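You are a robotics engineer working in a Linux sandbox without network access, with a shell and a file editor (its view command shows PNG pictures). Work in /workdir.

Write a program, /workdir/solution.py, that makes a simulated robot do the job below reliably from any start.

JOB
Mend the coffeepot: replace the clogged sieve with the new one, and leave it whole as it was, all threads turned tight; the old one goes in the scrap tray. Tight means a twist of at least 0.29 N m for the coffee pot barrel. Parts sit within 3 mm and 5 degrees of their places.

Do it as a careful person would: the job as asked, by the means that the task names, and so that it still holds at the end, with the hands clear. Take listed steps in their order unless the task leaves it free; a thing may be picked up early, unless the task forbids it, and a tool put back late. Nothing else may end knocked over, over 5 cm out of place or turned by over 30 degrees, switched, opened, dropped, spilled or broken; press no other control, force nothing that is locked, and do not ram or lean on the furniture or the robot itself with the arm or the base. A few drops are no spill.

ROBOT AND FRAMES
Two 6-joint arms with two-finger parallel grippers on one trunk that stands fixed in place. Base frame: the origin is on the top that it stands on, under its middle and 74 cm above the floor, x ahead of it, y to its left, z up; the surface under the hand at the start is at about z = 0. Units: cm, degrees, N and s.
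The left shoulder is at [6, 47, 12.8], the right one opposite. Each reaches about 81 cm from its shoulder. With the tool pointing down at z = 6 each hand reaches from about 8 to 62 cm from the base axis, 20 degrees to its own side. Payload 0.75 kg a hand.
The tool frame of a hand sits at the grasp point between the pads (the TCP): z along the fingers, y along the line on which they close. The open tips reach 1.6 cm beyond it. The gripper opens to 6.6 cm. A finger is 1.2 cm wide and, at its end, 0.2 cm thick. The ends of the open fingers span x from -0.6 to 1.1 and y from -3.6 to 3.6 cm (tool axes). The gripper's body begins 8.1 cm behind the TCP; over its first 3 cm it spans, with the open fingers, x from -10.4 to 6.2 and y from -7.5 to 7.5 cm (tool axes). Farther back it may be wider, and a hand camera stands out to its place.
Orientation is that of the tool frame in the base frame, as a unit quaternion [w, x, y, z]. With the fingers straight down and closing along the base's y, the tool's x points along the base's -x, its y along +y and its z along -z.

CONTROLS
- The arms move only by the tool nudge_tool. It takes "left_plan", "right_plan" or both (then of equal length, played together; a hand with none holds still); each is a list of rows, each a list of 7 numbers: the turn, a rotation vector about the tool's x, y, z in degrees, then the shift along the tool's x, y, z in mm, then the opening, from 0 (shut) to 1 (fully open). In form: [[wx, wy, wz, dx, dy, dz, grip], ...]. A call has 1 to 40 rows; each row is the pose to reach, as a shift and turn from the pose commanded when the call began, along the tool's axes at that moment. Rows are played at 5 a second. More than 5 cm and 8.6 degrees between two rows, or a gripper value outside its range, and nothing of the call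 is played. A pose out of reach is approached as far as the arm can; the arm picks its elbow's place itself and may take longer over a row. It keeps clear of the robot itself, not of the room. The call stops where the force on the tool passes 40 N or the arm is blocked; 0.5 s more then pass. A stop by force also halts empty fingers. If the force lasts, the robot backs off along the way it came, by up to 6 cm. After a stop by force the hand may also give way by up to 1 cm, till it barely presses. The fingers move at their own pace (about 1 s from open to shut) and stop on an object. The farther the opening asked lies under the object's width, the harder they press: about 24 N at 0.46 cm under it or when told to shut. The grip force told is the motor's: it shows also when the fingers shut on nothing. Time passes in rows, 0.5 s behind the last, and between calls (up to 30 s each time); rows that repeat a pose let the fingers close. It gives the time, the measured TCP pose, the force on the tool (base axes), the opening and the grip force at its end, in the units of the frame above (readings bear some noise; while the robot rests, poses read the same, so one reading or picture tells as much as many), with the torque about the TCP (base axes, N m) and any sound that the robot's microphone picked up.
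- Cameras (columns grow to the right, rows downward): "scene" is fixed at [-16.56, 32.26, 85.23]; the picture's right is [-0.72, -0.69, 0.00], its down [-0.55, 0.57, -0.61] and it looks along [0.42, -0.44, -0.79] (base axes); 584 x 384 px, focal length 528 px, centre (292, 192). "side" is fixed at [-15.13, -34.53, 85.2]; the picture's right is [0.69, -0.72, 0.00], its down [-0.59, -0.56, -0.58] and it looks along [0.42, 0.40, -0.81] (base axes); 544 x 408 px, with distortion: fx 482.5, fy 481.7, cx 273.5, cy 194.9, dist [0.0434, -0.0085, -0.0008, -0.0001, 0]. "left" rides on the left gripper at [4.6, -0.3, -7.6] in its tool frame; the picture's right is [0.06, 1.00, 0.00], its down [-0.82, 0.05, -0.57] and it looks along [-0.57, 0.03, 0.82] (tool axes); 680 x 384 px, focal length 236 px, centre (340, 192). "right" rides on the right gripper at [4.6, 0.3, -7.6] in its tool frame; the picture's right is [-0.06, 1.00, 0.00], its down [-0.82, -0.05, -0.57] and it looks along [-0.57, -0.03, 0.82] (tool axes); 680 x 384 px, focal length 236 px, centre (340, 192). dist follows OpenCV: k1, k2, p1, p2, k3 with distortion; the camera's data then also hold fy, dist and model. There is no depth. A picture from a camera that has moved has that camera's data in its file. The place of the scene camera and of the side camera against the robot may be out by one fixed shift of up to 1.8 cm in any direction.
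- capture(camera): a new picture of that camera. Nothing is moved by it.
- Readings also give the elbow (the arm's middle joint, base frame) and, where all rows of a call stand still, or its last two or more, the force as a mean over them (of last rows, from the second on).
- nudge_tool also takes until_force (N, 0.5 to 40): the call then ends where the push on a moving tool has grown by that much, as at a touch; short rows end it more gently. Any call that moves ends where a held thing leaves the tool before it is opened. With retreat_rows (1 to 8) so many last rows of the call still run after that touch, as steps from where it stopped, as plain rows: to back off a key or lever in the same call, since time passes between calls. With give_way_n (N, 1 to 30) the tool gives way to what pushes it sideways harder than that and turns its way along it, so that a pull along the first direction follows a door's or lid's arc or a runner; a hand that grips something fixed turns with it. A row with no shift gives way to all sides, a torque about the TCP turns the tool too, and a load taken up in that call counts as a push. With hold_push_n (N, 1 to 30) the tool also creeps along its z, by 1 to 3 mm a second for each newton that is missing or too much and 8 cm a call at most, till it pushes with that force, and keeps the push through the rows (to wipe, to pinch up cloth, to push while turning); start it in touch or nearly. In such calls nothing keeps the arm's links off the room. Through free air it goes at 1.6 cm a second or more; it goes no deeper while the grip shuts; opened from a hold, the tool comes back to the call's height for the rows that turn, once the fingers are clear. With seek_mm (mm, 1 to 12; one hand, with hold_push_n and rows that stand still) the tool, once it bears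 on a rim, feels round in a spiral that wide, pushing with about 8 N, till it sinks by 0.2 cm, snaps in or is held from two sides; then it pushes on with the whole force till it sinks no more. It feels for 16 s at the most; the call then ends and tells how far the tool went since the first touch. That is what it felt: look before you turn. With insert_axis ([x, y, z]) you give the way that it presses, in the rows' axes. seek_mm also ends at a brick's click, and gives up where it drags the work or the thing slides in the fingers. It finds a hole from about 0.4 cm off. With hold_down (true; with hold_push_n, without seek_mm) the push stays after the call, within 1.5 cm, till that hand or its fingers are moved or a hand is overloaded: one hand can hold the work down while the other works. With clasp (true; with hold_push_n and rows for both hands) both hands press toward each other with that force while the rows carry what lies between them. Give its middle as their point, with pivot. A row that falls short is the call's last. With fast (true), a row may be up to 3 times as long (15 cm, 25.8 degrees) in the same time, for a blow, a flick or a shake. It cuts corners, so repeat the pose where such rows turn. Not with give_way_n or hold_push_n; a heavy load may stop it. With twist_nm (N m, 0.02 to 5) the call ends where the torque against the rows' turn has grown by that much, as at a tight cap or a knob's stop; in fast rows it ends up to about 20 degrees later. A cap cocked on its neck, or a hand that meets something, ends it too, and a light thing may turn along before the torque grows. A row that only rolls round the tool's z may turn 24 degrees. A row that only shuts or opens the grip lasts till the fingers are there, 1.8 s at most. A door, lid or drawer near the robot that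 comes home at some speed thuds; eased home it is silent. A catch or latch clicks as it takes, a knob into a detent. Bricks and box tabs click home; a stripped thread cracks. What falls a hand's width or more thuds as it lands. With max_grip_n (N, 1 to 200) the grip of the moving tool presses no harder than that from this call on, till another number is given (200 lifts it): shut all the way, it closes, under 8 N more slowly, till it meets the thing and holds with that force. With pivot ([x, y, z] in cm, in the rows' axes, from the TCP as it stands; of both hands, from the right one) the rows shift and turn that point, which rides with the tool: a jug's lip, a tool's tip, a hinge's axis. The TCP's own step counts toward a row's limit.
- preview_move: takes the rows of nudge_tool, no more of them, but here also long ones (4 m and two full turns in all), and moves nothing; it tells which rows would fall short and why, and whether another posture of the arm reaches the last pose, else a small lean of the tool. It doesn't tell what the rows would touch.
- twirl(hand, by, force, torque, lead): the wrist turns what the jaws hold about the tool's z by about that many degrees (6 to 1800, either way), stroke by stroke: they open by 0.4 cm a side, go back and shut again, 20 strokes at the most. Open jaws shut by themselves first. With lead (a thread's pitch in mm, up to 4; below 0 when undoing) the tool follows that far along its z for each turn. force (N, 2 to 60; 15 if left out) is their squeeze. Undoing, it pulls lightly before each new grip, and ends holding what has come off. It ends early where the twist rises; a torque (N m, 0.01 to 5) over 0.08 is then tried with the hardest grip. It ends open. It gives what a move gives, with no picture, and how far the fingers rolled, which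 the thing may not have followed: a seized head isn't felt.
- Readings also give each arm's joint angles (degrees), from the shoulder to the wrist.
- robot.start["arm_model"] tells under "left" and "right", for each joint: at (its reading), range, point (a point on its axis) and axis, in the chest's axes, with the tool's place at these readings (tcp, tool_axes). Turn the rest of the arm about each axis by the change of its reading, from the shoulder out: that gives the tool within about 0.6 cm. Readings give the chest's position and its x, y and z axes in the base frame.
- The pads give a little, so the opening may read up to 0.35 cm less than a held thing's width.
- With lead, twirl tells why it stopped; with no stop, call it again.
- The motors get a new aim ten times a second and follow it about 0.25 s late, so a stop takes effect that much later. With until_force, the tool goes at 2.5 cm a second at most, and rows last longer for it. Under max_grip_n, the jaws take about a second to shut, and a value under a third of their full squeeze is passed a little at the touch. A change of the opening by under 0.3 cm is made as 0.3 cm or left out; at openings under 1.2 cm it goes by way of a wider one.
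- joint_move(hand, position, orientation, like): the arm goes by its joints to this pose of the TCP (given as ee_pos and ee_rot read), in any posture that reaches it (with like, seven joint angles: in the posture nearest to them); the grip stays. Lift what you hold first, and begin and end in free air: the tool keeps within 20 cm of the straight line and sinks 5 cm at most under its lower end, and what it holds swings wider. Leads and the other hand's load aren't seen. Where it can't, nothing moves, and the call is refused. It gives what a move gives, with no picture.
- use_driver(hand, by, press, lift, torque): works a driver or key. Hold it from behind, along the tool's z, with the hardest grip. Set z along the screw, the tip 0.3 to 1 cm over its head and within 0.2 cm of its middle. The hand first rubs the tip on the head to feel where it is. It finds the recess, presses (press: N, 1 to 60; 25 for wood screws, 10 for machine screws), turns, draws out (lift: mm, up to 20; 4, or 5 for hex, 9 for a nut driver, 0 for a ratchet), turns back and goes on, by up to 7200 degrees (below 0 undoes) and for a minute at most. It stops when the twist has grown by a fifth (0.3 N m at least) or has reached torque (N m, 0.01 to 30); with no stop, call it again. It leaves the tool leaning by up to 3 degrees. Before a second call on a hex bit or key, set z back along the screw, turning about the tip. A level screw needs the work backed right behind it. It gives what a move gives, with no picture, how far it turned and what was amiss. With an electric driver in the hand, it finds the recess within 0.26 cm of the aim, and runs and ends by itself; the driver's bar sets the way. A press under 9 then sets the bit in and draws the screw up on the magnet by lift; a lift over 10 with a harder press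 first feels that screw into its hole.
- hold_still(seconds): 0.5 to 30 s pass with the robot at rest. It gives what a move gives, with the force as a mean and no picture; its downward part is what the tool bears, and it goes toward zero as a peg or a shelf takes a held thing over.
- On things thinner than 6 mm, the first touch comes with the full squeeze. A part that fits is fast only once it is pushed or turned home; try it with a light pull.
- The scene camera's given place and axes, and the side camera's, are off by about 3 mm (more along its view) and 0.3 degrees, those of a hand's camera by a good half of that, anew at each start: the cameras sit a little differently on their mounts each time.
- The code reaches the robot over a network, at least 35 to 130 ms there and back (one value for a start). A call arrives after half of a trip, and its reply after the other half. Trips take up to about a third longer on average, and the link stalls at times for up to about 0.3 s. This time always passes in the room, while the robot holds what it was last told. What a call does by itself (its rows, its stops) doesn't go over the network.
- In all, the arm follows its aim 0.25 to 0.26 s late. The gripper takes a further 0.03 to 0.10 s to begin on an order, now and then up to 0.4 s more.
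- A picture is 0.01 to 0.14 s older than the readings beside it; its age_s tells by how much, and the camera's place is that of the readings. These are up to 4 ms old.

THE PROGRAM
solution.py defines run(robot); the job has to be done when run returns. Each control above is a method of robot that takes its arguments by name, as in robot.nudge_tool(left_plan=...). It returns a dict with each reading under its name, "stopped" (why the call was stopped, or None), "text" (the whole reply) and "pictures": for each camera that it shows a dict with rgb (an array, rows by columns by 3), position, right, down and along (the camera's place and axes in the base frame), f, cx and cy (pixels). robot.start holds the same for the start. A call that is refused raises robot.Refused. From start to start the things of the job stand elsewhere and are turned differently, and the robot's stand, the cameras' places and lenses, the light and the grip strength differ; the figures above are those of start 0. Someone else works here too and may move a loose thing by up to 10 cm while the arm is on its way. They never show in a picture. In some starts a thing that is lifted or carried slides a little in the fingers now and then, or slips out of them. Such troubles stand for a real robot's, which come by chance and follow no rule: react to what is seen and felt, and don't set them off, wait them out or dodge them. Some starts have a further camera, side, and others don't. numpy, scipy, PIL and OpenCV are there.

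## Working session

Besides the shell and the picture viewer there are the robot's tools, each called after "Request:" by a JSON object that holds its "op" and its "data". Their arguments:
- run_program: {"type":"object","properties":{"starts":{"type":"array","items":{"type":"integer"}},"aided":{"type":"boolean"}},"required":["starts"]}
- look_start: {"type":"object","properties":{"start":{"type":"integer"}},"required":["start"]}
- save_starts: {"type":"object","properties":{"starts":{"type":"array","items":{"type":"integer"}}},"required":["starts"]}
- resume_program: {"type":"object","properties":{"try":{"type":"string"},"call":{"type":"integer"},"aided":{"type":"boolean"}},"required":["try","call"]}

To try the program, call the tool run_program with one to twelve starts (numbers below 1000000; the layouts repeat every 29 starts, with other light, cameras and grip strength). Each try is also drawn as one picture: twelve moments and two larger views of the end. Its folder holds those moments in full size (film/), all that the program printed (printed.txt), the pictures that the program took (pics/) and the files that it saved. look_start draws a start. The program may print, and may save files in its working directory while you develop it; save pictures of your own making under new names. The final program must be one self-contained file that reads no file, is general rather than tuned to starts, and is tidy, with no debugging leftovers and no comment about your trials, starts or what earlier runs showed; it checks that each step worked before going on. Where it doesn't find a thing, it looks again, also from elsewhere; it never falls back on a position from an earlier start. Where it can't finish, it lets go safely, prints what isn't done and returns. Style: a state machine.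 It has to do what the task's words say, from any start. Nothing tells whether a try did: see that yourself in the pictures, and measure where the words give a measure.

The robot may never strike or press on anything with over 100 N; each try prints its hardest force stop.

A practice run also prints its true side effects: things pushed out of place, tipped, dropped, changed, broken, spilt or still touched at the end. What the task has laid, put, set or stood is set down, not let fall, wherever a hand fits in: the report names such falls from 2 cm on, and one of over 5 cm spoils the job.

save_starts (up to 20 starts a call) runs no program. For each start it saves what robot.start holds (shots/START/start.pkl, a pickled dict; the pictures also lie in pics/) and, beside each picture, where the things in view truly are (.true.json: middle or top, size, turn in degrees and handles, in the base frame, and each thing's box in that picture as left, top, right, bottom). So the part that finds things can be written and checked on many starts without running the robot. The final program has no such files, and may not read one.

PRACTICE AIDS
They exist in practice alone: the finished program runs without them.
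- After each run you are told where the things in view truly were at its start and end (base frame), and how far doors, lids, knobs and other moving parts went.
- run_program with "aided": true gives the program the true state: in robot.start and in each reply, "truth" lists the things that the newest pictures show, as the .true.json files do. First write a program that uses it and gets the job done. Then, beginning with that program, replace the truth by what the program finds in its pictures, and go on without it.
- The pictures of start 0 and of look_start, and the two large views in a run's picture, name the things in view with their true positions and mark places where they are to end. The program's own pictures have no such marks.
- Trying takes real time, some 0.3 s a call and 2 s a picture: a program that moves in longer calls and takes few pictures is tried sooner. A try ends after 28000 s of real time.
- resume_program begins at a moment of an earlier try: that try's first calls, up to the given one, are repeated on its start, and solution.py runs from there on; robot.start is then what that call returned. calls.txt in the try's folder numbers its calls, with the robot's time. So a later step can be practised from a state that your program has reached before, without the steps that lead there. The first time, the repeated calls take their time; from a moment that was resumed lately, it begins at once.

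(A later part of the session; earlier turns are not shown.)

Request:
{"op": "run_program", "data": {"starts": [13,14,16,19,20,22,23,24,27,29,31,32], "aided": true}}

```text
start 13: the program ran to its end; ended at 788 s after 542 calls; force stops 0; side effects: none; picture: runs/038_start13/film.png
truly, at the start (base frame, cm): coffee pot jug middle [35.5, 1.5, 4.8], turned -88.0 degrees; new sieve middle [26.8, 22.7, 2.4], turned -125.0 degrees; coffee pot lid middle [35.5, 1.8, 16.5], turned -88.0 degrees; coffee pot barrel middle [35.5, 1.8, 11.7], turned -88.0 degrees; pasado scrap top [23.6, -22.1, 0.4], turned -104.0 degrees; coffee pot board middle [28.4, 24.9, 0.4], turned -72.0 degrees; scrap tray middle [23.6, -22.1, 0.9], turned -104.0 degrees; coffee pot leaflet middle [54.1, -0.1, 13.3], turned -96.0 degrees
truly, at the end (base frame, cm): coffee pot jug middle [35.6, 1.4, 4.8], turned -94.0 degrees; new sieve middle [35.5, 1.5, 9.8], turned -141.0 degrees; coffee pot lid middle [35.6, 1.6, 16.5], turned -89.0 degrees; coffee pot barrel middle [35.6, 1.6, 11.7], turned 81.0 degrees; clogged sieve middle [23.7, -22.0, 2.0], turned -114.0 degrees; pasado scrap top [23.6, -22.1, 0.4], turned -104.0 degrees; scrap tray middle [23.6, -22.1, 0.9], turned -104.0 degrees; coffee pot board middle [28.4, 24.9, 0.4], turned -72.0 degrees; blue school t-shirt middle [50.0, 42.4, 3.2], its own corners (two of the hem, then the upper outer ends) [[42.1, 41.9, 0.1], [49.3, 42.8, 0.1], [54.9, 32.6, 0.1], [44.5, 50.1, 0.1]], the middle of its top edge [58.4, 40.2, 0.5], 20% lying open
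truly, parts that move: dial turns from 0 (shut) to 355 (open) degrees: 0 at the start, 0 to 0 on the way, 0 at the end

start 14: the program ran to its end; ended at 773 s after 549 calls; force stops 0; side effects: none; picture: runs/038_start14/film.png
truly, at the start (base frame, cm): coffee pot jug middle [22.1, -4.1, 4.8], turned -123.0 degrees; new sieve middle [32.3, 18.9, 2.4], turned 115.0 degrees; coffee pot lid middle [22.2, -3.9, 16.5], turned -123.0 degrees; coffee pot barrel middle [22.2, -3.9, 11.7], turned -123.0 degrees; pasado scrap top [23.4, -23.5, 0.4], turned -86.0 degrees; scrap tray middle [23.4, -23.5, 0.9], turned -86.0 degrees; coffee pot board middle [27.0, 21.8, 0.4], turned -79.0 degrees; coffee pot leaflet middle [50.5, -2.9, 13.3], turned -89.0 degrees
truly, at the end (base frame, cm): coffee pot jug middle [21.9, -4.2, 4.8], turned -127.0 degrees; new sieve middle [22.0, -4.0, 9.8], turned 53.0 degrees; coffee pot lid middle [22.1, -4.0, 16.5], turned -152.0 degrees; coffee pot barrel middle [22.1, -4.0, 11.7], turned 114.0 degrees; clogged sieve middle [23.8, -23.4, 2.0], turned -137.0 degrees; pasado scrap top [23.5, -23.5, 0.4], turned -86.0 degrees; scrap tray middle [23.5, -23.5, 0.9], turned -86.0 degrees; coffee pot board middle [27.0, 21.7, 0.4], turned -79.0 degrees; blue school t-shirt middle [50.0, 42.4, 3.2], its own corners (two of the hem, then the upper outer ends) [[42.1, 41.9, 0.1], [49.3, 42.8, 0.1], [54.9, 32.6, 0.1], [44.5, 50.1, 0.1]], the middle of its top edge [58.4, 40.2, 0.5], 20% lying open; coffee pot leaflet middle [50.5, -2.9, 13.3], turned -89.0 degrees

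start 16: the program ran to its end; ended at 716 s after 528 calls; force stops 0; side effects: none; picture: runs/038_start16/film.png
truly, at the start (base frame, cm): coffee pot jug middle [19.4, 3.1, 4.8], turned -67.0 degrees; new sieve middle [22.6, 22.9, 2.4], turned -167.0 degrees; coffee pot lid middle [19.2, 3.3, 16.5], turned -67.0 degrees; coffee pot barrel middle [19.2, 3.3, 11.7], turned -67.0 degrees; pasado scrap top [20.1, -19.9, 0.4], turned -88.0 degrees; coffee pot leaflet middle [49.5, 11.2, 13.3], turned -104.0 degrees; scrap tray middle [20.1, -19.9, 0.9], turned -88.0 degrees; coffee pot board middle [22.5, 31.3, 0.4], turned -85.0 degrees
truly, at the end (base frame, cm): coffee pot jug middle [19.0, 3.0, 4.8], turned -71.0 degrees; new sieve middle [18.9, 3.4, 9.8], turned 176.0 degrees; coffee pot lid middle [19.0, 3.4, 16.5], turned -68.0 degrees; coffee pot barrel middle [18.9, 3.3, 11.7], turned -110.0 degrees; clogged sieve middle [20.0, -20.1, 2.0], turned -107.0 degrees; pasado scrap top [20.2, -19.9, 0.4], turned -88.0 degrees; coffee pot board middle [22.5, 31.3, 0.4], turned -85.0 degrees; scrap tray middle [20.2, -19.9, 0.9], turned -88.0 degrees; coffee pot leaflet middle [49.5, 11.2, 13.3], turned -104.0 degrees; blue school t-shirt middle [45.0, 47.4, 3.2], its own corners (two of the hem, then the upper outer ends) [[37.1, 46.9, 0.1], [44.3, 47.8, 0.1], [50.0, 37.6, 0.1], [39.5, 55.1, 0.1]], the middle of its top edge [53.4, 45.2, 0.5], 20% lying open
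truly, parts that move: dial turns from 0 (shut) to 355 (open) degrees: 0 at the start, 0 to 0 on the way, 0 at the end

start 19: the program ran to its end; ended at 708 s after 522 calls; force stops 0; side effects: none; picture: runs/038_start19/film.png
truly, at the start (base frame, cm): coffee pot jug middle [23.7, -1.2, 4.8], turned -68.0 degrees; new sieve middle [37.6, 24.0, 2.4], turned 76.0 degrees; coffee pot lid middle [23.6, -0.9, 16.5], turned -68.0 degrees; coffee pot barrel middle [23.6, -0.9, 11.7], turned -68.0 degrees; pasado scrap top [22.9, -21.8, 0.4], turned -88.0 degrees; coffee pot board middle [29.4, 22.7, 0.4], turned -92.0 degrees; scrap tray middle [22.9, -21.8, 0.9], turned -88.0 degrees; coffee pot leaflet middle [52.5, -7.1, 13.3], turned -94.0 degrees
truly, at the end (base frame, cm): coffee pot jug middle [23.7, -1.7, 4.8], turned -72.0 degrees; new sieve middle [23.6, -1.4, 9.8], turned 122.0 degrees; coffee pot lid middle [23.6, -1.4, 16.5], turned -69.0 degrees; coffee pot barrel middle [23.6, -1.4, 11.7], turned 163.0 degrees; clogged sieve middle [23.1, -22.3, 2.0], turned -112.0 degrees; pasado scrap top [22.9, -21.8, 0.4], turned -88.0 degrees; scrap tray middle [22.9, -21.8, 0.9], turned -88.0 degrees; coffee pot board middle [29.5, 22.7, 0.4], turned -92.0 degrees; blue school t-shirt middle [50.0, 42.4, 3.2], its own corners (two of the hem, then the upper outer ends) [[42.1, 41.9, 0.1], [49.3, 42.8, 0.1], [54.9, 32.6, 0.1], [44.5, 50.1, 0.1]], the middle of its top edge [58.4, 40.2, 0.5], 20% lying open; coffee pot leaflet middle [52.5, -7.1, 13.3], turned -94.0 degrees

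start 20: the program ran to its end; ended at 753 s after 540 calls; force stops 0; side effects: none; picture: runs/038_start20/film.png
truly, at the start (base frame, cm): coffee pot jug middle [29.5, -1.8, 4.8], turned -116.0 degrees; new sieve middle [37.5, 22.9, 2.4], turned 62.0 degrees; coffee pot lid middle [29.7, -1.6, 16.5], turned -116.0 degrees; coffee pot barrel middle [29.7, -1.6, 11.7], turned -116.0 degrees; pasado scrap top [29.5, -23.9, 0.4], turned -96.0 degrees; coffee pot board middle [29.7, 22.2, 0.4], turned -89.0 degrees; coffee pot leaflet middle [50.9, -11.5, 13.3], turned -91.0 degrees; scrap tray middle [29.5, -23.9, 0.9], turned -96.0 degrees
truly, at the end (base frame, cm): coffee pot jug middle [29.2, -2.3, 4.8], turned -120.0 degrees; new sieve middle [29.4, -2.0, 9.8], turned 85.0 degrees; coffee pot lid middle [29.3, -2.0, 16.5], turned -61.0 degrees; coffee pot barrel middle [29.3, -2.0, 11.7], turned 137.0 degrees; clogged sieve middle [29.5, -23.8, 2.0], turned -142.0 degrees; pasado scrap top [29.5, -23.9, 0.4], turned -96.0 degrees; coffee pot board middle [29.7, 22.2, 0.4], turned -89.0 degrees; scrap tray middle [29.5, -23.9, 0.9], turned -96.0 degrees; coffee pot leaflet middle [50.9, -11.5, 13.3], turned -91.0 degrees; blue school t-shirt middle [50.0, 42.4, 3.2], its own corners (two of the hem, then the upper outer ends) [[42.1, 42.0, 0.1], [49.3, 42.8, 0.1], [54.9, 32.6, 0.1], [44.5, 50.1, 0.1]], the middle of its top edge [58.4, 40.2, 0.5], 20% lying open

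start 22: the program ran to its end; ended at 758 s after 543 calls; force stops 0; side effects: none; picture: runs/038_start22/film.png
truly, at the start (base frame, cm): coffee pot jug middle [26.6, 0.8, 4.8], turned -121.0 degrees; new sieve middle [33.5, 20.3, 2.4], turned -141.0 degrees; coffee pot lid middle [26.7, 1.0, 16.5], turned -121.0 degrees; coffee pot barrel middle [26.7, 1.0, 11.7], turned -121.0 degrees; pasado scrap top [27.5, -20.7, 0.4], turned -91.0 degrees; scrap tray middle [27.5, -20.7, 0.9], turned -91.0 degrees; coffee pot board middle [29.7, 23.9, 0.4], turned -90.0 degrees; coffee pot leaflet middle [52.9, 3.3, 13.3], turned -93.0 degrees
truly, at the end (base frame, cm): coffee pot jug middle [26.5, 1.4, 4.8], turned -135.0 degrees; new sieve middle [26.7, 1.5, 9.8], turned -156.0 degrees; coffee pot lid middle [26.7, 1.6, 16.5], turned -130.0 degrees; coffee pot barrel middle [26.7, 1.6, 11.7], turned 92.0 degrees; clogged sieve middle [27.4, -20.6, 2.0], turned -140.0 degrees; pasado scrap top [27.6, -20.7, 0.4], turned -91.0 degrees; coffee pot board middle [29.7, 23.9, 0.4], turned -90.0 degrees; scrap tray middle [27.6, -20.7, 0.9], turned -91.0 degrees; blue school t-shirt middle [50.0, 42.4, 3.2], its own corners (two of the hem, then the upper outer ends) [[42.1, 41.9, 0.1], [49.3, 42.8, 0.1], [54.9, 32.6, 0.1], [44.5, 50.1, 0.1]], the middle of its top edge [58.4, 40.2, 0.5], 20% lying open; coffee pot leaflet middle [52.9, 3.3, 13.3], turned -93.0 degrees

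start 23: the program ran to its end; ended at 729 s after 551 calls; force stops 0; side effects: none; picture: runs/038_start23/film.png
truly, at the start (base frame, cm): coffee pot jug middle [31.6, -0.8, 4.8], turned -145.0 degrees; new sieve middle [21.4, 18.9, 2.4], turned 175.0 degrees; coffee pot lid middle [31.8, -0.7, 16.5], turned -145.0 degrees; coffee pot barrel middle [31.8, -0.7, 11.7], turned -145.0 degrees; pasado scrap top [25.9, -22.7, 0.4], turned -115.0 degrees; scrap tray middle [25.9, -22.7, 0.9], turned -115.0 degrees; coffee pot leaflet middle [52.7, 6.3, 13.3], turned -91.0 degrees; coffee pot board middle [26.8, 25.8, 0.4], turned -83.0 degrees
truly, at the end (base frame, cm): coffee pot jug middle [31.6, -1.5, 4.8], turned -150.0 degrees; new sieve middle [31.7, -1.4, 9.8], turned -142.0 degrees; coffee pot lid middle [31.8, -1.3, 16.5], turned -177.0 degrees; coffee pot barrel middle [31.8, -1.3, 11.7], turned 132.0 degrees; clogged sieve middle [26.1, -22.6, 2.0], turned -139.0 degrees; pasado scrap top [25.9, -22.7, 0.4], turned -115.0 degrees; coffee pot board middle [26.9, 25.7, 0.4], turned -83.0 degrees; scrap tray middle [25.9, -22.7, 0.9], turned -115.0 degrees; blue school t-shirt middle [50.0, 42.4, 3.2], its own corners (two of the hem, then the upper outer ends) [[42.1, 42.0, 0.1], [49.3, 42.8, 0.1], [54.9, 32.6, 0.1], [44.5, 50.1, 0.1]], the middle of its top edge [58.4, 40.2, 0.5], 20% lying open; coffee pot leaflet middle [52.7, 6.3, 13.3], turned -91.0 degrees

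start 24: the program ran to its end; ended at 758 s after 538 calls; force stops 0; side effects: none; picture: runs/038_start24/film.png
truly, at the start (base frame, cm): coffee pot jug middle [15.3, 7.4, 4.8], turned -99.0 degrees; new sieve middle [25.6, 22.1, 2.4], turned -168.0 degrees; coffee pot lid middle [15.4, 7.7, 16.5], turned -99.0 degrees; coffee pot barrel middle [15.4, 7.7, 11.7], turned -99.0 degrees; pasado scrap top [23.3, -18.3, 0.4], turned -64.0 degrees; coffee pot board middle [24.4, 27.8, 0.4], turned -92.0 degrees; coffee pot leaflet middle [48.1, -1.4, 13.3], turned -95.0 degrees; blue school t-shirt middle [45.0, 47.4, 3.2], its own corners (two of the hem, then the upper outer ends) [[37.1, 47.0, 0.1], [44.3, 47.8, 0.1], [49.9, 37.6, 0.1], [39.5, 55.1, 0.1]], the middle of its top edge [53.4, 45.2, 0.5], 20% lying open; scrap tray middle [23.3, -18.3, 0.9], turned -64.0 degrees
truly, at the end (base frame, cm): coffee pot jug middle [15.1, 6.9, 4.8], turned -103.0 degrees; new sieve middle [15.0, 7.1, 9.8], turned 78.0 degrees; coffee pot lid middle [15.2, 7.1, 16.5], turned -72.0 degrees; coffee pot barrel middle [15.2, 7.1, 11.7], turned 130.0 degrees; clogged sieve middle [22.9, -18.1, 2.0], turned -104.0 degrees; pasado scrap top [23.4, -18.2, 0.4], turned -64.0 degrees; coffee pot board middle [24.4, 27.8, 0.4], turned -92.0 degrees; scrap tray middle [23.4, -18.2, 0.9], turned -64.0 degrees; blue school t-shirt middle [45.0, 47.4, 3.2], its own corners (two of the hem, then the upper outer ends) [[37.1, 47.0, 0.1], [44.3, 47.8, 0.1], [49.9, 37.6, 0.1], [39.5, 55.1, 0.1]], the middle of its top edge [53.4, 45.2, 0.5], 20% lying open; coffee pot leaflet middle [48.1, -1.4, 13.3], turned -95.0 degrees
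truly, parts that move: dial turns from 0 (shut) to 355 (open) degrees: 0 at the start, 0 to 0 on the way, 0 at the end

start 27: the program ran to its end; ended at 584 s after 447 calls; force stops 0; side effects: none; picture: runs/038_start27/film.png
truly, at the start (base frame, cm): coffee pot jug middle [20.6, 1.5, 4.8], turned -67.0 degrees; new sieve middle [34.4, 21.4, 2.4], turned -83.0 degrees; coffee pot lid middle [20.5, 1.8, 16.5], turned -67.0 degrees; coffee pot barrel middle [20.5, 1.8, 11.7], turned -67.0 degrees; pasado scrap top [23.9, -24.4, 0.4], turned -102.0 degrees; coffee pot board middle [28.3, 22.0, 0.4], turned -85.0 degrees; scrap tray middle [23.9, -24.4, 0.9], turned -102.0 degrees; coffee pot leaflet middle [55.3, -2.1, 13.3], turned -97.0 degrees; blue school t-shirt middle [50.0, 42.4, 3.2], its own corners (two of the hem, then the upper outer ends) [[42.1, 41.9, 0.1], [49.3, 42.8, 0.1], [54.9, 32.6, 0.1], [44.5, 50.1, 0.1]], the middle of its top edge [58.4, 40.2, 0.5], 20% lying open
truly, at the end (base frame, cm): coffee pot jug middle [21.4, 0.8, 4.8], turned -98.0 degrees; new sieve middle [21.4, 0.9, 9.9], turned -53.0 degrees; coffee tamper middle [11.8, 14.8, 4.0], turned -107.0 degrees; coffee pot lid middle [23.8, 17.7, 3.1], turned -86.0 degrees; coffee pot barrel middle [28.3, 40.9, 3.0], turned -149.0 degrees; clogged sieve middle [24.2, -24.3, 2.0], turned -117.0 degrees; pasado scrap top [23.9, -24.4, 0.4], turned -102.0 degrees; coffee pot board middle [28.3, 22.0, 0.4], turned -85.0 degrees; scrap tray middle [23.9, -24.4, 0.9], turned -102.0 degrees; blue school t-shirt middle [50.0, 42.4, 3.2], its own corners (two of the hem, then the upper outer ends) [[42.1, 41.9, 0.1], [49.3, 42.8, 0.1], [54.9, 32.6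, 0.1], [44.5, 50.1, 0.1]], the middle of its top edge [58.4, 40.2, 0.5], 20% lying open; drip liner board middle [26.2, 42.5, -12.4], turned -90.0 degrees

start 29: the program ran to its end; ended at 759 s after 533 calls; force stops 0; side effects: none; picture: runs/038_start29/film.png
truly, at the start (base frame, cm): coffee pot jug middle [28.5, 4.3, 4.8], turned -59.0 degrees; new sieve middle [32.5, 19.5, 2.1], turned 23.0 degrees; coffee pot lid middle [28.3, 4.5, 16.5], turned -59.0 degrees; coffee pot barrel middle [28.3, 4.5, 11.7], turned -59.0 degrees; pasado scrap top [18.8, -17.8, 0.4], turned -98.0 degrees; coffee pot board middle [25.3, 28.9, 0.4], turned -107.0 degrees; coffee pot leaflet middle [50.7, 1.4, 13.3], turned -88.0 degrees; scrap tray middle [18.8, -17.8, 0.9], turned -98.0 degrees; blue school t-shirt middle [45.0, 47.4, 3.2], its own corners (two of the hem, then the upper outer ends) [[37.1, 46.9, 0.1], [44.3, 47.8, 0.1], [50.0, 37.6, 0.1], [39.5, 55.1, 0.1]], the middle of its top edge [53.4, 45.2, 0.5], 20% lying open
truly, at the end (base frame, cm): coffee pot jug middle [28.4, 4.2, 4.8], turned -75.0 degrees; new sieve middle [28.3, 4.5, 9.8], turned 76.0 degrees; coffee pot lid middle [28.4, 4.5, 16.5], turned -71.0 degrees; coffee pot barrel middle [28.4, 4.5, 11.7], turned 180.0 degrees; clogged sieve middle [18.8, -17.5, 2.0], turned -96.0 degrees; pasado scrap top [18.8, -17.8, 0.4], turned -98.0 degrees; coffee pot board middle [25.4, 28.8, 0.4], turned -108.0 degrees; scrap tray middle [18.8, -17.8, 0.9], turned -98.0 degrees; blue school t-shirt middle [45.0, 47.4, 3.2], its own corners (two of the hem, then the upper outer ends) [[37.1, 46.9, 0.1], [44.3, 47.8, 0.1], [50.0, 37.6, 0.1], [39.5, 55.1, 0.1]], the middle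 of its top edge [53.4, 45.2, 0.5], 20% lying open; coffee pot leaflet middle [50.7, 1.4, 13.3], turned -88.0 degrees
truly, parts that move: dial turns from 0 (shut) to 355 (open) degrees: 0 at the start, 0 to 0 on the way, 0 at the end

start 31: the program ran to its end; ended at 655 s after 476 calls; force stops 0; side effects: none; picture: runs/038_start31/film.png
truly, at the start (base frame, cm): coffee pot jug middle [23.5, 1.1, 4.8], turned -100.0 degrees; new sieve middle [39.0, 22.8, 2.3], turned 89.0 degrees; coffee pot lid middle [23.6, 1.3, 16.5], turned -100.0 degrees; coffee pot barrel middle [23.6, 1.3, 11.7], turned -100.0 degrees; pasado scrap top [25.1, -22.8, 0.4], turned -108.0 degrees; coffee pot board middle [30.1, 23.2, 0.4], turned -96.0 degrees; scrap tray middle [25.1, -22.8, 0.9], turned -108.0 degrees; coffee pot leaflet middle [55.6, 3.0, 13.3], turned -89.0 degrees; blue school t-shirt middle [50.0, 42.4, 3.2], its own corners (two of the hem, then the upper outer ends) [[42.1, 42.0, 0.1], [49.3, 42.8, 0.1], [54.9, 32.6, 0.1], [44.5, 50.1, 0.1]], the middle of its top edge [58.4, 40.2, 0.5], 20% lying open
truly, at the end (base frame, cm): coffee pot jug middle [24.2, 1.3, 4.8], turned -105.0 degrees; new sieve middle [24.3, 1.5, 9.8], turned 109.0 degrees; coffee pot lid middle [24.3, 1.5, 16.5], turned -100.0 degrees; coffee pot barrel middle [24.2, 1.5, 11.7], turned 158.0 degrees; clogged sieve middle [25.3, -22.9, 2.0], turned -115.0 degrees; pasado scrap top [25.1, -22.8, 0.4], turned -108.0 degrees; scrap tray middle [25.1, -22.8, 0.9], turned -108.0 degrees; coffee pot board middle [30.1, 23.2, 0.4], turned -96.0 degrees; blue school t-shirt middle [50.0, 42.4, 3.2], its own corners (two of the hem, then the upper outer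 ends) [[42.1, 42.0, 0.1], [49.3, 42.8, 0.1], [54.9, 32.6, 0.1], [44.5, 50.1, 0.1]], the middle of its top edge [58.4, 40.2, 0.5], 20% lying open

start 32: the program ran to its end; ended at 714 s after 529 calls; force stops 0; side effects: none; picture: runs/038_start32/film.png
truly, at the start (base frame, cm): coffee pot jug middle [28.3, -0.3, 4.8], turned -85.0 degrees; new sieve middle [22.2, 24.5, 2.4], turned 154.0 degrees; coffee pot lid middle [28.3, 0.0, 16.5], turned -85.0 degrees; coffee pot barrel middle [28.3, 0.0, 11.7], turned -85.0 degrees; pasado scrap top [25.7, -23.2, 0.4], turned -104.0 degrees; coffee pot board middle [28.0, 22.6, 0.4], turned -59.0 degrees; scrap tray middle [25.7, -23.2, 0.9], turned -104.0 degrees; coffee pot leaflet middle [55.3, 0.3, 13.3], turned -93.0 degrees
truly, at the end (base frame, cm): coffee pot jug middle [28.1, -0.9, 4.8], turned -89.0 degrees; new sieve middle [28.1, -0.5, 9.8], turned 180.0 degrees; coffee pot lid middle [28.2, -0.7, 16.5], turned -87.0 degrees; coffee pot barrel middle [28.1, -0.6, 11.7], turned -115.0 degrees; clogged sieve middle [25.9, -23.2, 2.0], turned -116.0 degrees; pasado scrap top [25.8, -23.2, 0.4], turned -104.0 degrees; scrap tray middle [25.8, -23.2, 0.9], turned -104.0 degrees; coffee pot board middle [28.0, 22.6, 0.4], turned -59.0 degrees; blue school t-shirt middle [50.0, 42.4, 3.2], its own corners (two of the hem, then the upper outer ends) [[42.1, 41.9, 0.1], [49.3, 42.8, 0.1], [54.9, 32.6, 0.1], [44.5, 50.1, 0.1]], the middle of its top edge [58.4, 40.2, 0.5], 20% lying open
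```

```bash
cd /workdir && W=700 ./sm 038
```

```text
038_start13 last=RETURN_POT  Tz=0.52 grip 33.0  726 []
038_start14 last=RETURN_POT  Tz=0.57 grip 26.9  727 []
038_start16 last=RETURN_POT  Tz=0.53 grip 26.8  737 []
038_start19 last=RETURN_POT  Tz=0.54 grip 28.6  755 []
038_start20 last=RETURN_POT  Tz=0.52 grip 31.7  725 []
038_start22 last=RETURN_POT  Tz=0.52 grip 32.7  741 []
038_start23 last=RETURN_POT  Tz=0.53 grip 26.9  724 ['BARREL_ON@314: the barrel is no longer where it was']
038_start24 last=RETURN_POT  Tz=0.18 grip 31.4  768 []
038_start27 last=BARREL_ON NOTDONE Tz=  ['BARREL_ON@336: the left arm was stopped: stopped in row 7 (left hand): the held thing', 'BARREL_ON@371: the barrel is not to be seen', 'BARREL_ON@405: the barrel is not to be seen', 'BARREL_ON@439: the barrel is not to be seen']
038_start29 last=RETURN_POT  Tz=0.51 grip 26.9  770 []
038_start31 last=RETURN_POT  Tz=0.55 grip 31.9  736 []
038_start32 last=RETURN_POT  Tz=0.52 grip 33.0  725 []
```

View /workdir/runs/038_start27/film.png

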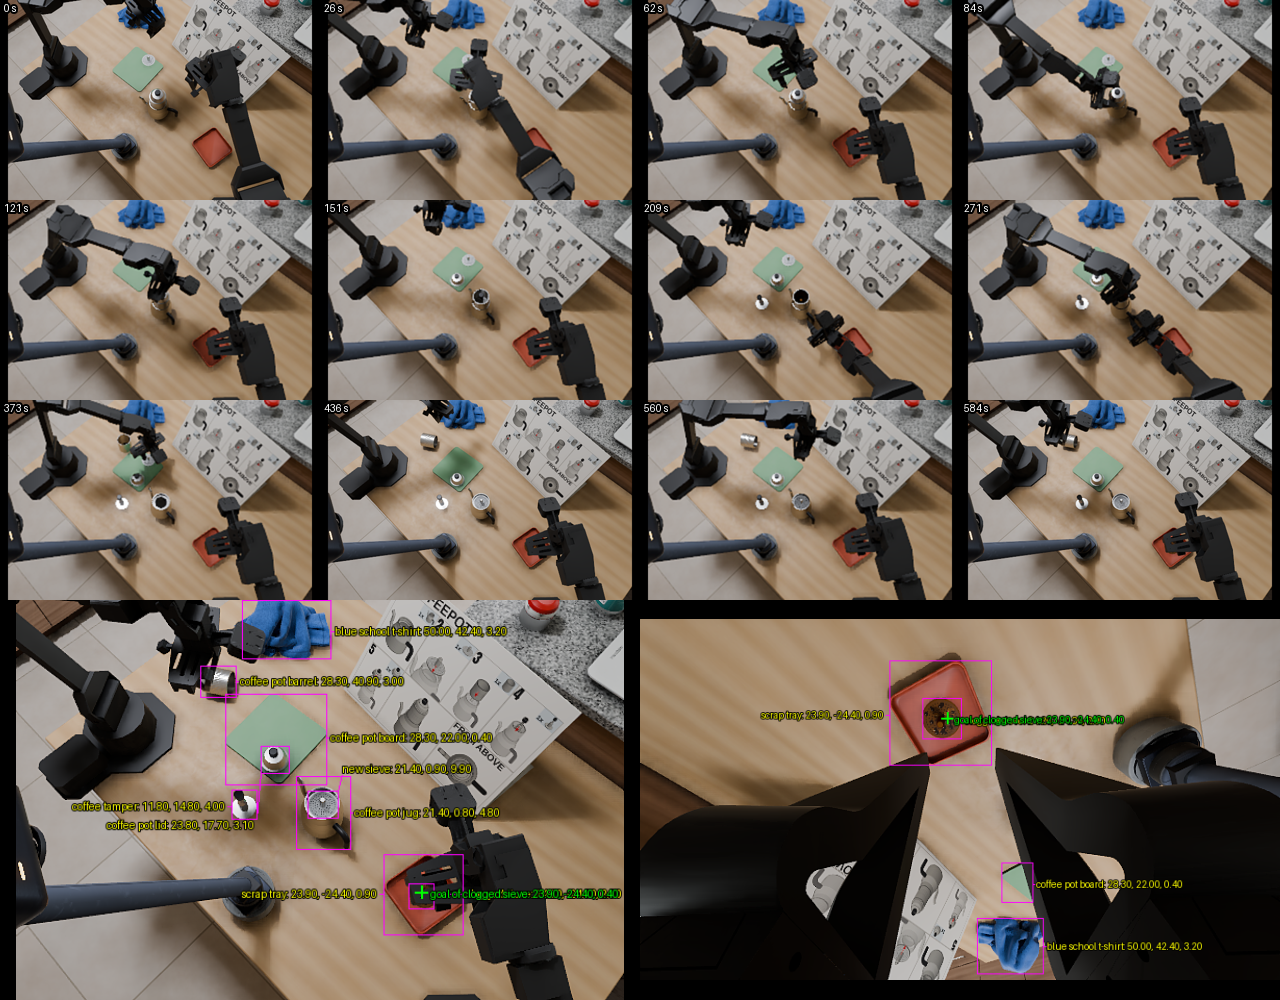

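```bash
cd /workdir && W=260 ./o 038_start27 '' 'new tam lid old jug' | sed -n '/STATE BARREL_ON/,/^345/p' | head -60; echo; W=170 ./o 038_start24 '' 'new tam lid old' | sed -n '/STATE TIGHTEN/,/STATE TAMPER_IN/p' | grep -v 'trim<\|fit\|dq' | tail -38
```

```text
#### STATE BARREL_ON call 314
== put_in ['barrel'] call 314 engaged 0
== pick_up ['barrel'] call 314 engaged 0
315 l go<pass_over 408s [22.67  1.8  23.03] z [ 0.  -0.1] q7 3 F [-6.  15.3 -7.1] Tz 0.01 w 2.96 0.0   
316 l go<pass_over 412s [32.64 35.32 23.15] z [-0.1 -1. ] q7 2 F [ 9.7 -4.4  3. ] Tz 0.04 w 2.96 0.2   
317 l go<pass_over 414s [32.24 35.43 15.22] z [-0.6 -0.2] q7 3 F [1.7 1.5 5. ] Tz -0.05 w 2.96 0.1   
319 PIC l bar[32.2,34.5,3.1] y-143 t0
    fit LONE_BARREL [32.46 35.42  0.08] ax [ 0.1 -0. ] top [32.47 35.42  6.28] sc 0.67 d [-0.04  0.03  0.12] 3.0
320 l go<pick_up 417s [32.59 35.27 14.67] z [ 0.2 -0.1] q7 33 F [2.4 0.4 5.8] Tz -0.04 w 2.96 0.1   
321 l grip<close_on 418s [32.58 35.28 14.62] z [0.3 0.2] q7 34 F [0.2 0.6 3.7] Tz 0.0 w 6.56 0.0   
322 l go<settle 420s [32.39 35.43  9.64] z [ 0.  -0.1] q7 33 F [ 0.5 -2.2  5.9] Tz 0.0 w 6.56 0.1   
324 PIC l bar[32.2,34.5,3.1] y-143 t0
    fit LONE_BARREL [32.55 35.4  -0.13] ax [-0.  -0.2] top [32.54 35.38  6.07] sc 0.62 d [ 0.07 -0.03 -0.21] 1.0
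325 l trim<settle 422s [32.62 35.49  8.25] z [-0.1 -0.2] q7 32 F [ 1.9 -1.9  5.1] Tz -0.03 w 6.56 0.1   
326 l trim<settle 423s [32.62 35.41  8.14] z [0.1 0.2] q7 33 F [1.3 0.7 5. ] Tz 0.01 w 6.56 0.0   
327 l trim<descend 424s [32.65 35.36  7.6 ] z [0.1 0.1] q7 33 F [1.9 0.2 5.5] Tz 0.0 w 6.56 0.2   
328 l trim<descend 425s [32.6  35.35  6.99] z [0.1 0.1] q7 33 F [ 1.2 -0.8  5.9] Tz -0.02 w 6.56 0.0   
329 l trim<descend 426s [32.54 35.33  6.43] z [0.1 0.1] q7 33 F [1.5 0.7 5.9] Tz -0.02 w 6.56 0.0   
330 l trim<descend 427s [32.51 35.4   5.9 ] z [0.  0.1] q7 34 F [ 0.5 -1.2  5.3] Tz -0.02 w 6.56 0.1   
331 l trim<descend 428s [32.59 35.4   5.24] z [0.1 0. ] q7 33 F [ 1.  -1.4  5.3] Tz -0.05 w 6.56 0.0   
332 l trim<settle 429s [32.48 35.45  5.  ] z [-0.1  0.1] q7 33 F [ 2.2 -0.1  6.3] Tz -0.03 w 6.56 0.0   
333 l ease<close_on 430s [32.52 35.45  4.98] z [0.2 0.1] q7 34 F [ 2.6 -0.9  1.5] Tz -0.02 w 6.56 0.1   
334 l grip<close_on 431s [32.51 35.41  4.98] z [0.2 0.1] q7 34 F [-0.5  0.3  1.2] Tz 0.02 w 5.81 23.2   
335 l go<pick_up 433s [32.45 35.37  6.92] z [ 0.5 -0.1] q7 34 F [ 0.2 -0.3 -7.2] Tz 0.05 w 5.81 23.3   
== insert ['barrel'] call 335 engaged 0
== sight_past ['barrel'] call 335 engaged 0
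336 l go<pass_over 435s [32.46 35.32 19.52] z [ 0.7 -0.2] q7 34 F [ 4.  -1.6  2.2] Tz -0.04 w 0.0 17.4  stopped in row 7 (left hand): the held thing left the tool; the commanded pose is now the measured one 
!!!! BARREL_ON call 336 Trouble('the left arm was stopped: stopped in row 7 (left hand): the held thing left the tool; the commanded pose is now the measured one')
!!!! truth bar[28.3,40.9,3.0] y-149 t90
!!!! truth bar[28.3,40.9,3.0] y-149 t90
While trying to set the barrel on: the left arm was stopped: stopped in row 7 (left hand): the held thing left the tool; the commanded pose is now the measured one.
== recover [] call 338 engaged 0
340 l ease<recover 438s [32.45 35.32 19.5 ] z [ 0.8 -0.2] q7 34 F [ 2.9 -0.2  3.1] Tz -0.01 w 0.0 17.4   
341 l grip<recover 439s [32.42 35.3  19.51] z [ 0.6 -0.2] q7 34 F [-3.8  1.3 -2.7] Tz 0.03 w 1.5 0.1   
342 l go<recover 441s [32.28 35.37 25.73] z [ 0.2 -0. ] q7 34 F [-7.9  2.  -6.7] Tz 0.08 w 1.5 0.0   
343 r ease<recover 442s [ 19.43 -27.14  26.3 ] z [0.2 0.2] q7 -3 F [0.9 0.1 0.4] Tz -0.03 w 2.96 0.1   
344 r go<recover 442s [ 19.4  -27.12  26.39] z [-0.3 -0.6] q7 -3 F [-3.5 -7.1 -7.2] Tz 0.02 w 2.96 0.0   
#### STATE BARREL_ON call 344
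== put_in ['barrel'] call 344 engaged 0
== find ['barrel'] call 344 engaged 0
== search_table ['barrel', array([32.54, 35.3 , 14.4 ])] call 344 engaged 0
345 l go<pass_over 444s [32.66 35.2  23.95] z [-0.1 -0. ] q7 3 F [ 1.1 -0.7  5.3] Tz 0.0 w 1.5 0.1   
#### STATE BARREL_ON call 378
== put_in ['barrel'] call 378 engaged 0
== find ['barrel'] call 378 engaged 0
== search_table ['barrel', array([32.54, 35.3 , 14.4 ])] call 378 engaged 0
379 l go<pass_over 492s [32.48 35.21 24.12] z [-0.  -0.7] q7 3 F [ 9.8 -4.1  4.5] Tz 0.06 w 1.5 0.1   
381 PIC l bar[28.3,40.9,3.0] y-149 t90
    fit LONE_BARREL NONE near [32.54 35.3   0.5 ] 14
382 l go<pass_over 496s [32.23 34.29 23.89] z [-0.3 -0.1] q7 2 F [-8.6  3.7 -6.6] Tz 0.03 w 1.5 0.1   
384 PIC l bar[28.3,40.9,3.0] y-149 t90
    fit LONE_BARREL NONE near [32.  34.   0.5] 14
385 l go<pass_over 500s [31.87 21.95 23.86] z [0.1 0.5] q7 3 F [-7.6  6.6 -7.2] Tz 0.02 w 1.5 0.0   
387 PIC l bar[28.3,40.9,3.0] y-149 t90
    fit LONE_BARREL NONE near [32.  22.   0.5] 14
388 l go<pass_over 504s [17.91 34.04 24.34] z [ 0.9 -0.9] q7 3 F [ 6.5 -4.6  4.8] Tz -0.01 w 1.5 0.0   
390 PIC l bar[28.3,40.9,3.0] y-149 t90
    fit LONE_BARREL NONE near [18.  34.   0.5] 14
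391 l go<pass_over 509s [18.04 21.94 23.34] z [-0.5  0.9] q7 3 F [-3.5  7.1 -5.2] Tz 0.0 w 1.5 0.2   
393 PIC l bar[28.3,40.9,3.0] y-149 t90

360 l go<pass_over 502s [23.25  1.76 21.59] z [-0.1  0.2] q7 -0 F [  6.1 -15.5   5.6] Tz 0.02 w 6.59 0.1   
362 PIC l jug[23.0,1.6,4.8] y-95 t0 bar[23.0,1.9,12.3] y-176 t0
363 l go<settle 505s [22.75  2.08 18.27] z [-0.1  0.1] q7 -0 F [  7.6 -15.5   3.7] Tz -0.01 w 6.59 0.0   
365 PIC l jug[23.0,1.7,4.8] y-95 t0 bar[23.0,2.0,12.3] y-176 t0
379 l ease<close_on 519s [22.63  2.08 14.32] z [ 0.4 -1.3] q7 -0 F [-0.7  2.5 -3.9] Tz 0.03 w 6.59 0.1   
380 l grip<close_on 520s [22.68  2.09 14.37] z [ 0.5 -1.3] q7 -0 F [ 3.1 -5.5  0. ] Tz -0.01 w 5.88 32.8   
381 l roll<turn_barrel 527s [22.74  2.2  14.25] z [ 0.6 -1.1] q7 -160 F [-1.8  6.7  2. ] Tz 0.11 w 5.85 31.9 {'twist_nm': 0.15}  
382 l ease<regrip_barrel 528s [22.74  2.2  14.24] z [ 0.6 -1.1] q7 -160 F [-1.5  3.4  0.2] Tz 0.09 w 5.85 32.2   
383 l grip<regrip_barrel 529s [22.71  2.18 14.26] z [ 0.5 -1.2] q7 -160 F [-0.8  3.   0. ] Tz -0.06 w 6.59 0.1   
384 l roll<regrip_barrel 534s [22.67  2.08 14.3 ] z [ 0.7 -1.3] q7 159 F [-1.7  6.8 -3.3] Tz 0.01 w 6.59 0.2   
387 l grip<regrip_barrel 538s [22.85  2.08 14.24] z [-0.1  0.5] q7 159 F [-4.5 11.8  0.3] Tz 0.05 w 5.88 32.7   
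388 l roll<turn_barrel 546s [23.    2.05 13.99] z [0.  0.2] q7 -159 F [ 4.1 -5.7  5.4] Tz 0.09 w 5.85 32.3 {'twist_nm': 0.15}  
389 l ease<regrip_barrel 547s [22.99  2.05 13.99] z [0.  0.2] q7 -160 F [-1.6  4.6 -3.4] Tz 0.05 w 5.85 32.6   
390 l grip<regrip_barrel 548s [22.98  2.1  14.02] z [0.1 0.4] q7 -160 F [-1.8  7.1 -2.3] Tz 0.03 w 6.59 0.1   
391 l roll<regrip_barrel 553s [22.88  2.09 13.86] z [-0.   0.4] q7 159 F [-0.8  4.9 -2.9] Tz 0.01 w 6.59 0.1   
393 l grip<regrip_barrel 556s [22.76  2.18 13.89] z [0.1 0.8] q7 160 F [ 1.5 -2.6  1.7] Tz 0.06 w 5.92 32.9   
394 l roll<turn_barrel 561s [22.83  2.18 13.73] z [0.2 0.8] q7 -11 F [ 0.1 -0.1  3.6] Tz 0.07 w 5.88 32.8 {'twist_nm': 0.15}  
395 l roll<turn_barrel 569s [22.82  2.11 13.7 ] z [0.3 0.5] q7 -89 F [-0.4  2.8  0.2] Tz 0.09 w 5.88 33.2 {'twist_nm': 0.15}  
396 l roll<turn_barrel 574s [22.77  2.1  13.65] z [0.1 0.6] q7 -129 F [ 2.2 -6.1  4.7] Tz -0.11 w 5.88 33.1 {'twist_nm': 0.15} stopped in row 22 (left hand): the torque g
== turn_up_to [0.5] call 396 engaged 768
397 l turn_up_to<g 576s [22.78  2.1  13.64] z [0.1 0.5] q7 -129 F [ 1.7 -6.7  6.4] Tz 0.09 w 5.88 33.1   
398 l turn_up_to<g 577s [22.82  2.1  13.64] z [0.2 0.5] q7 -130 F [ 2.9 -6.3  4.7] Tz 0.24 w 5.88 33.0   
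399 l turn_up_to<g 578s [22.86  2.14 13.66] z [0.1 0.5] q7 -132 F [-2.3  5.9 -0.9] Tz 0.25 w 5.88 33.5   
400 l turn_up_to<g 580s [22.88  2.13 13.66] z [0.2 0.5] q7 -133 F [ 3.2 -6.3  4.3] Tz 0.31 w 5.88 33.2   
401 l turn_up_to<g 581s [22.88  2.14 13.67] z [0.2 0.5] q7 -134 F [-1.7  6.9 -0.2] Tz 0.38 w 5.88 32.7   
402 l turn_up_to<g 583s [22.9   2.13 13.67] z [0.2 0.5] q7 -135 F [ 0.7 -2.2  1. ] Tz 0.45 w 5.88 32.4   
403 l turn_up_to<g 584s [22.88  2.16 13.66] z [0.1 0.6] q7 -138 F [-3.2  8.3 -0.4] Tz 0.43 w 5.88 32.7   
404 l turn_up_to<g 586s [22.88  2.17 13.67] z [0.1 0.6] q7 -139 F [ 1.2 -1.4 -1.1] Tz 0.44 w 5.88 32.1   
405 l turn_up_to<g 587s [22.89  2.17 13.67] z [0.2 0.6] q7 -140 F [ 2.5 -2.6  0.3] Tz 0.36 w 5.88 32.3   
406 l turn_up_to<g 588s [22.89  2.16 13.68] z [0.2 0.6] q7 -143 F [ 2.2 -4.   0.8] Tz 0.18 w 5.85 31.4   
407 l ease<let_go 589s [22.86  2.16 13.67] z [0.2 0.6] q7 -142 F [ 1.6 -4.1  2.4] Tz -0.08 w 5.85 30.6   
408 l grip<let_go 590s [22.82  2.15 13.67] z [0.2 0.6] q7 -142 F [ 2.3 -5.9  3.2] Tz -0.03 w 6.59 0.0   
409 l go<let_go 592s [22.74  2.02 17.91] z [0.1 0.9] q7 -142 F [-4.1 12.6 -5.4] Tz 0.02 w 6.59 0.0   
== release_handle [] call 409 engaged 720
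410 r grip<release_handle 594s [22.65 -4.88  5.66] z [ 6.5 48.3] q7 28 F [0.1 3.  1.4] Tz -0.15 w 3.63 0.1   
411 r go<release_handle 596s [ 21.83 -10.79   9.41] z [ 6.7 48.2] q7 41 F [ 3.7  8.3 -5.1] Tz 0.12 w 3.63 0.1   
412 r sweep<release_handle 601s [ 20.08 -27.26  26.19] z [0.6 0.8] q7 1 F [ 0.5  0.6 -5.7] Tz -0.05 w 3.63 0.0   
#### STATE TAMPER_IN call 412
```

```bash
cd /workdir && for d in runs/03[678]_*; do echo -n "$(basename $d): "; grep -A3 '== measure_held' $d/out.txt | grep 'fit' | python3 -c "
import sys,re
for l in sys.stdin:
    m=re.search(r'fit (\w+).* ax \[(.*?)\].* sc ([\d.]+) d \[(.*?)\]',l)
    if not m: print('NONE',l.split()[1],end='; ');continue
    d=[float(x) for x in m[4].split()];a=[float(x) for x in m[2].split()]
    if max(map(abs,d))>0.4 or max(map(abs,a))>5: print(m[1],d,a,m[3],end='; ')
print()"; done; grep -A12 '== carry_pot' runs/038_start27/out.txt | cut -c1-150 | head -5;  grep 'carry_pot\|descend' runs/038_start27/out.txt | cut -c1-150 | head -14
```

```text
036_start10: SIEVE [0.09, -0.2, -0.65] [-1.2, -0.8] 0.63; 
036_start9: JUG [-0.44, -0.27, -0.23] [-1.3, -0.5] 0.56; 
037_start12: SIEVE [0.12, -0.07, -0.49] [-0.2, 1.7] 0.51; LONE_BARREL [0.07, -0.07, -0.43] [1.3, -2.5] 0.41; 
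037_start15: JUG [-0.21, 0.76, -0.11] [-1.0, -1.2] 0.62; 
037_start17: JUG [-2.36, -1.24, -0.21] [-1.2, -0.9] 0.56; OPEN_POT [0.71, -0.05, -0.24] [0.0, 0.0] 0.60; 
037_start18: SIEVE [0.11, -0.05, -0.5] [-0.3, -3.0] 0.51; JUG [1.58, -0.43, -0.39] [0.5, -0.4] 0.61; 
037_start21: JUG [-0.74, 0.89, -0.16] [-0.8, -0.6] 0.66; JUG [-0.25, -0.02, -0.82] [1.1, -0.5] 0.38; 
037_start25: JUG [-0.77, 0.49, -0.06] [-1.0, -1.3] 0.58; OPEN_POT [0.48, -0.07, -0.17] [0.2, -0.1] 0.62; 
037_start26: JUG [1.11, -0.2, -0.41] [-0.7, -0.3] 0.59; SIEVE [-0.02, 0.06, -0.07] [2.9, -6.0] 0.54; JUG [-0.13, 0.13, -0.44] [-1.0, -0.9] 0.37; OPEN_POT [0.5, -0.23, -0.35] [0.3, -0.3] 0.61; 
037_start28: SIEVE [0.1, -0.08, -0.55] [-3.5, 0.1] 0.55; JUG [1.5, -0.5, -0.31] [0.7, -1.6] 0.55; 
038_start13: JUG [1.29, -0.33, -0.5] [0.3, -0.4] 0.55; JUG [-0.24, -0.13, -0.62] [0.0, -1.4] 0.43; OPEN_POT [0.45, -0.09, -0.3] [0.2, -0.3] 0.57; 
038_start14: JUG [-0.79, 0.33, -0.08] [-1.3, -0.5] 0.64; OPEN_POT [0.44, -0.39, -0.19] [0.1, -0.1] 0.61; 
038_start16: JUG [-2.03, 1.06, -0.09] [-2.2, -0.5] 0.64; 
038_start19: JUG [1.3, -0.24, -0.42] [-0.2, 0.1] 0.56; 
038_start20: JUG [-0.72, -0.13, -0.28] [0.3, -0.6] 0.57; JUG [-0.12, 0.02, -0.48] [0.1, -0.4] 0.38; LID [-0.01, 0.06, -0.55] [0.6, 0.6] 0.46; 
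038_start22: JUG [-0.89, -0.14, -0.2] [-0.4, -1.2] 0.58; 
038_start23: SIEVE [0.09, -0.17, -0.41] [0.1, -2.6] 0.57; JUG [1.43, 0.23, -0.1] [-1.0, -1.9] 0.59; OPEN_POT [-0.17, -0.01, -0.55] [-1.0, 0.4] 0.46; 
038_start24: TAMPER [0.08, 0.07, -0.62] [-0.4, -1.0] 0.72; CLOGGED_SIEVE [0.13, 0.04, -0.5] [3.2, -0.4] 0.48; JUG [-0.53, 0.38, -0.11] [-0.5, -0.9] 0.61; JUG [-0.21, 0.15, -0.42] [-1.4, 0.6] 0.38; 
038_start27: JUG [1.19, 0.57, -0.19] [-0.6, -0.5] 0.57; 
038_start29: JUG [-0.52, 0.37, -0.1] [-1.0, -1.6] 0.53; JUG [-0.3, -0.08, -0.53] [0.1, -0.6] 0.41; OPEN_POT [0.71, -0.06, -0.17] [0.0, -0.0] 0.59; 
038_start31: CLOGGED_SIEVE [0.09, 0.13, -0.51] [-0.6, -0.8] 0.57; JUG [-0.06, 0.58, -0.28] [-1.2, -1.1] 0.57; OPEN_POT [0.54, -0.16, -0.31] [0.2, -0.1] 0.56; 
038_start32: CLOGGED_SIEVE [0.12, 0.12, -0.83] [-1.4, -0.6] 0.59; JUG [-2.55, 0.78, 0.1] [-4.2, 2.4] 0.42; JUG [-0.15, 0.02, -0.69] [-0.1, 0.8] 0.42; 
== carry_pot [array([22.5,  2. ,  0. ]), np.float64(-98.0)] call 55 engaged 720
56 l go<pass_over 73s [17.33  8.11 22.32] z [ 21.  -29.9] q7 43 F [ 0.1 -0.1  6. ] Tz 0.13 w 6.6 0.1   
58 PIC l jug[20.6,1.5,4.8] y-67 t0 new[34.4,21.4,2.4] y-83 t0 lid[20.5,1.8,16.5] y-67 t0 bar[20.5,1.8,11.7] y-67 t0
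    fit WHOLE_POT [21.58  2.5   0.  ] ax [ 0.3 -0.2] top [21.67  2.44 16.2 ] sc 0.49 d [-0.01  0.01  0.  ] 3.0
59 l go<settle 76s [19.21  6.05 16.56] z [ 23.5 -32.8] q7 57 F [-0.4 -1.1  5.3] Tz 0.18 w 6.6 0.1   
== carry_pot [array([22.5,  2. ,  0. ]), np.float64(-98.0)] call 55 engaged 720
64 l go<carry_pot 81s [21.58  2.56 12.75] z [ 23.6 -32.8] q7 63 F [-3.1  8.9  0.9] Tz 0.2 w 6.6 0.1   
65 l grip<carry_pot 82s [21.63  2.46 12.76] z [ 23.6 -32.9] q7 63 F [-0.9  6.1 -0.3] Tz 0.01 w 5.81 22.9   
66 l go<carry_pot 84s [21.62  2.73 13.41] z [ 23.2 -32. ] q7 57 F [  1.   -0.5 -12.2] Tz -0.17 w 5.81 23.1   
67 l go<carry_pot 87s [22.42  1.78 14.28] z [  2.1 -40.9] q7 -54 F [-5.2  8.1 -5.4] Tz 0.12 w 5.81 22.7   
68 l trim<descend 88s [22.58  1.79 13.86] z [  1.8 -40.4] q7 -54 F [-5.5  9.1 -4.6] Tz 0.18 w 5.81 23.1   
69 l trim<descend 89s [22.79  1.75 13.48] z [  2.1 -40.6] q7 -55 F [ 0.8 -1.3  1.7] Tz -0.22 w 5.81 22.5   
70 l trim<descend 90s [22.65  1.92 13.01] z [  2.2 -40.6] q7 -57 F [ 2.4 -1.3  2. ] Tz -0.24 w 5.81 23.6   
71 l trim<descend 91s [22.57  1.9  12.84] z [  2.7 -40.6] q7 -56 F [-1.2  4.   2.2] Tz -0.17 w 5.81 23.0   
72 l trim<descend 91s [22.61  1.79 12.78] z [  2.9 -40.6] q7 -56 F [-1.4  4.5  5.5] Tz -0.23 w 5.81 22.6   
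73 l trim<descend 92s [22.62  1.74 12.76] z [  3.  -40.7] q7 -56 F [-1.1  4.4  8.9] Tz 0.05 w 5.81 22.9   
74 l trim<descend 93s [22.64  1.71 12.77] z [  3.1 -40.8] q7 -56 F [-0.6  3.2 13.6] Tz -0.2 w 5.81 23.5   
75 l ease<carry_pot 94s [22.63  1.72 12.77] z [  3.2 -40.7] q7 -55 F [-1.3 -0.1 -1.5] Tz 0.26 w 5.81 23.0   
76 l grip<carry_pot 95s [22.53  1.66 12.78] z [  3.2 -40.7] q7 -56 F [ 3.3 -3.   1.4] Tz -0.24 w 6.6 0.0   
```

```bash
cd /workdir && W=200 ./o 038_start24 '' 'new tam lid old' | sed -n '/STATE TIGHTEN/,/STATE LID_ON/p' | grep 'PIC\| r \|-> pot' | head -30; grep -c . runs/038_start24/calls.txt; sed -n '396,408p' runs/038_start24/calls.txt | cut -c1-200; ls runs/038_start24
```

```text
349 r go<pass_over 486s [ 20.44 -13.31  22.12] z [ 4.7 27.6] q7 -20 F [0.4 0.2 4.9] Tz 0.04 w 2.96 0.0   
351 PIC r jug[22.9,1.5,4.8] y-96 t0 bar[23.0,1.8,12.3] y-177 t0
352 r sweep<hold_handle 491s [ 21.55 -10.69  10.29] z [ 6.9 48.3] q7 44 F [-2.1  1.3  3.7] Tz -0.21 w 2.96 0.1   
353 r grip<hold_handle 492s [ 21.36 -10.75  10.21] z [ 6.6 48.4] q7 43 F [-0.8  1.6  4.7] Tz -0.11 w 3.55 0.0   
354 r go<settle 493s [21.78 -8.59  8.48] z [ 6.6 48.1] q7 37 F [-3.3 -6.7  2.7] Tz -0.13 w 3.55 0.2   
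356 PIC r jug[22.9,1.5,4.8] y-96 t0 bar[23.0,1.8,12.3] y-177 t0
357 r go<settle 496s [22.87 -5.29  5.75] z [ 6.7 48.3] q7 28 F [-3.1 -7.3  4.7] Tz -0.08 w 3.55 0.0   
358 r grip<hold_handle 497s [22.88 -5.2   5.69] z [ 6.9 48.3] q7 28 F [-1.8 -7.   1.2] Tz 0.16 w 1.18 33.2   
   -> pot [23.26  1.9   0.  ] handle -98.0 tray [ 23.2 -18.6   0. ]
362 PIC l jug[23.0,1.6,4.8] y-95 t0 bar[23.0,1.9,12.3] y-176 t0
365 PIC l jug[23.0,1.7,4.8] y-95 t0 bar[23.0,2.0,12.3] y-176 t0
410 r grip<release_handle 594s [22.65 -4.88  5.66] z [ 6.5 48.3] q7 28 F [0.1 3.  1.4] Tz -0.15 w 3.63 0.1   
411 r go<release_handle 596s [ 21.83 -10.79   9.41] z [ 6.7 48.2] q7 41 F [ 3.7  8.3 -5.1] Tz 0.12 w 3.63 0.1   
412 r sweep<release_handle 601s [ 20.08 -27.26  26.19] z [0.6 0.8] q7 1 F [ 0.5  0.6 -5.7] Tz -0.05 w 3.63 0.0   
418 PIC l jug[23.4,1.8,4.8] y-100 t0 bar[23.4,2.0,11.7] y133 t0
423 PIC l jug[23.4,1.8,4.8] y-100 t0 bar[23.4,2.0,11.7] y133 t0
434 PIC l jug[23.4,1.8,4.8] y-100 t0 bar[23.4,2.0,11.7] y133 t0
437 PIC l jug[23.4,1.8,4.8] y-100 t0 bar[23.4,2.0,11.7] y133 t0
464 PIC l jug[23.4,1.7,4.8] y-100 t0 bar[23.5,2.0,11.7] y133 t0
538
396 574.3 s nudge_tool
397 575.7 s nudge_tool
398 577.1 s nudge_tool
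399 578.5 s nudge_tool
400 579.9 s nudge_tool
401 581.3 s nudge_tool
402 582.7 s nudge_tool
403 584.1 s nudge_tool
404 585.5 s nudge_tool
405 586.9 s nudge_tool
406 588.3 s nudge_tool
407 589.1 s nudge_tool
408 590.4 s nudge_tool
calls.txt
film
film.png
log.pkl
out.txt
pics
printed.txt
solution.py
truth.pkl
```

```bash
cd /workdir && grep -il 'sound\|thud\|click\|crack\|heard' runs/*/out.txt runs/*/printed.txt 2>/dev/null | head; grep -ih 'sound\|thud\|click\|crack\|heard' runs/*/out.txt runs/*/printed.txt | cut -c1-250 | head; grep '^336' runs/038_start27/out.txt; cat dev/e11.py
```

```text
336 l go<pass_over 435s [32.46 35.32 19.52] z [ 0.7 -0.2] q7 34 F [ 4.  -1.6  2.2] Tz -0.04 w 0.0 17.4  stopped in row 7 (left hand): the held thing left the tool; the commanded pose is now the measured one 
def run(robot):
    spy=Spy(robot)
    for c in('scene','left','right'):
        o=spy.capture(camera=c);print(c,tru(o))
    print(robot.start['left_ee_pos'],robot.start['left_width'])
```

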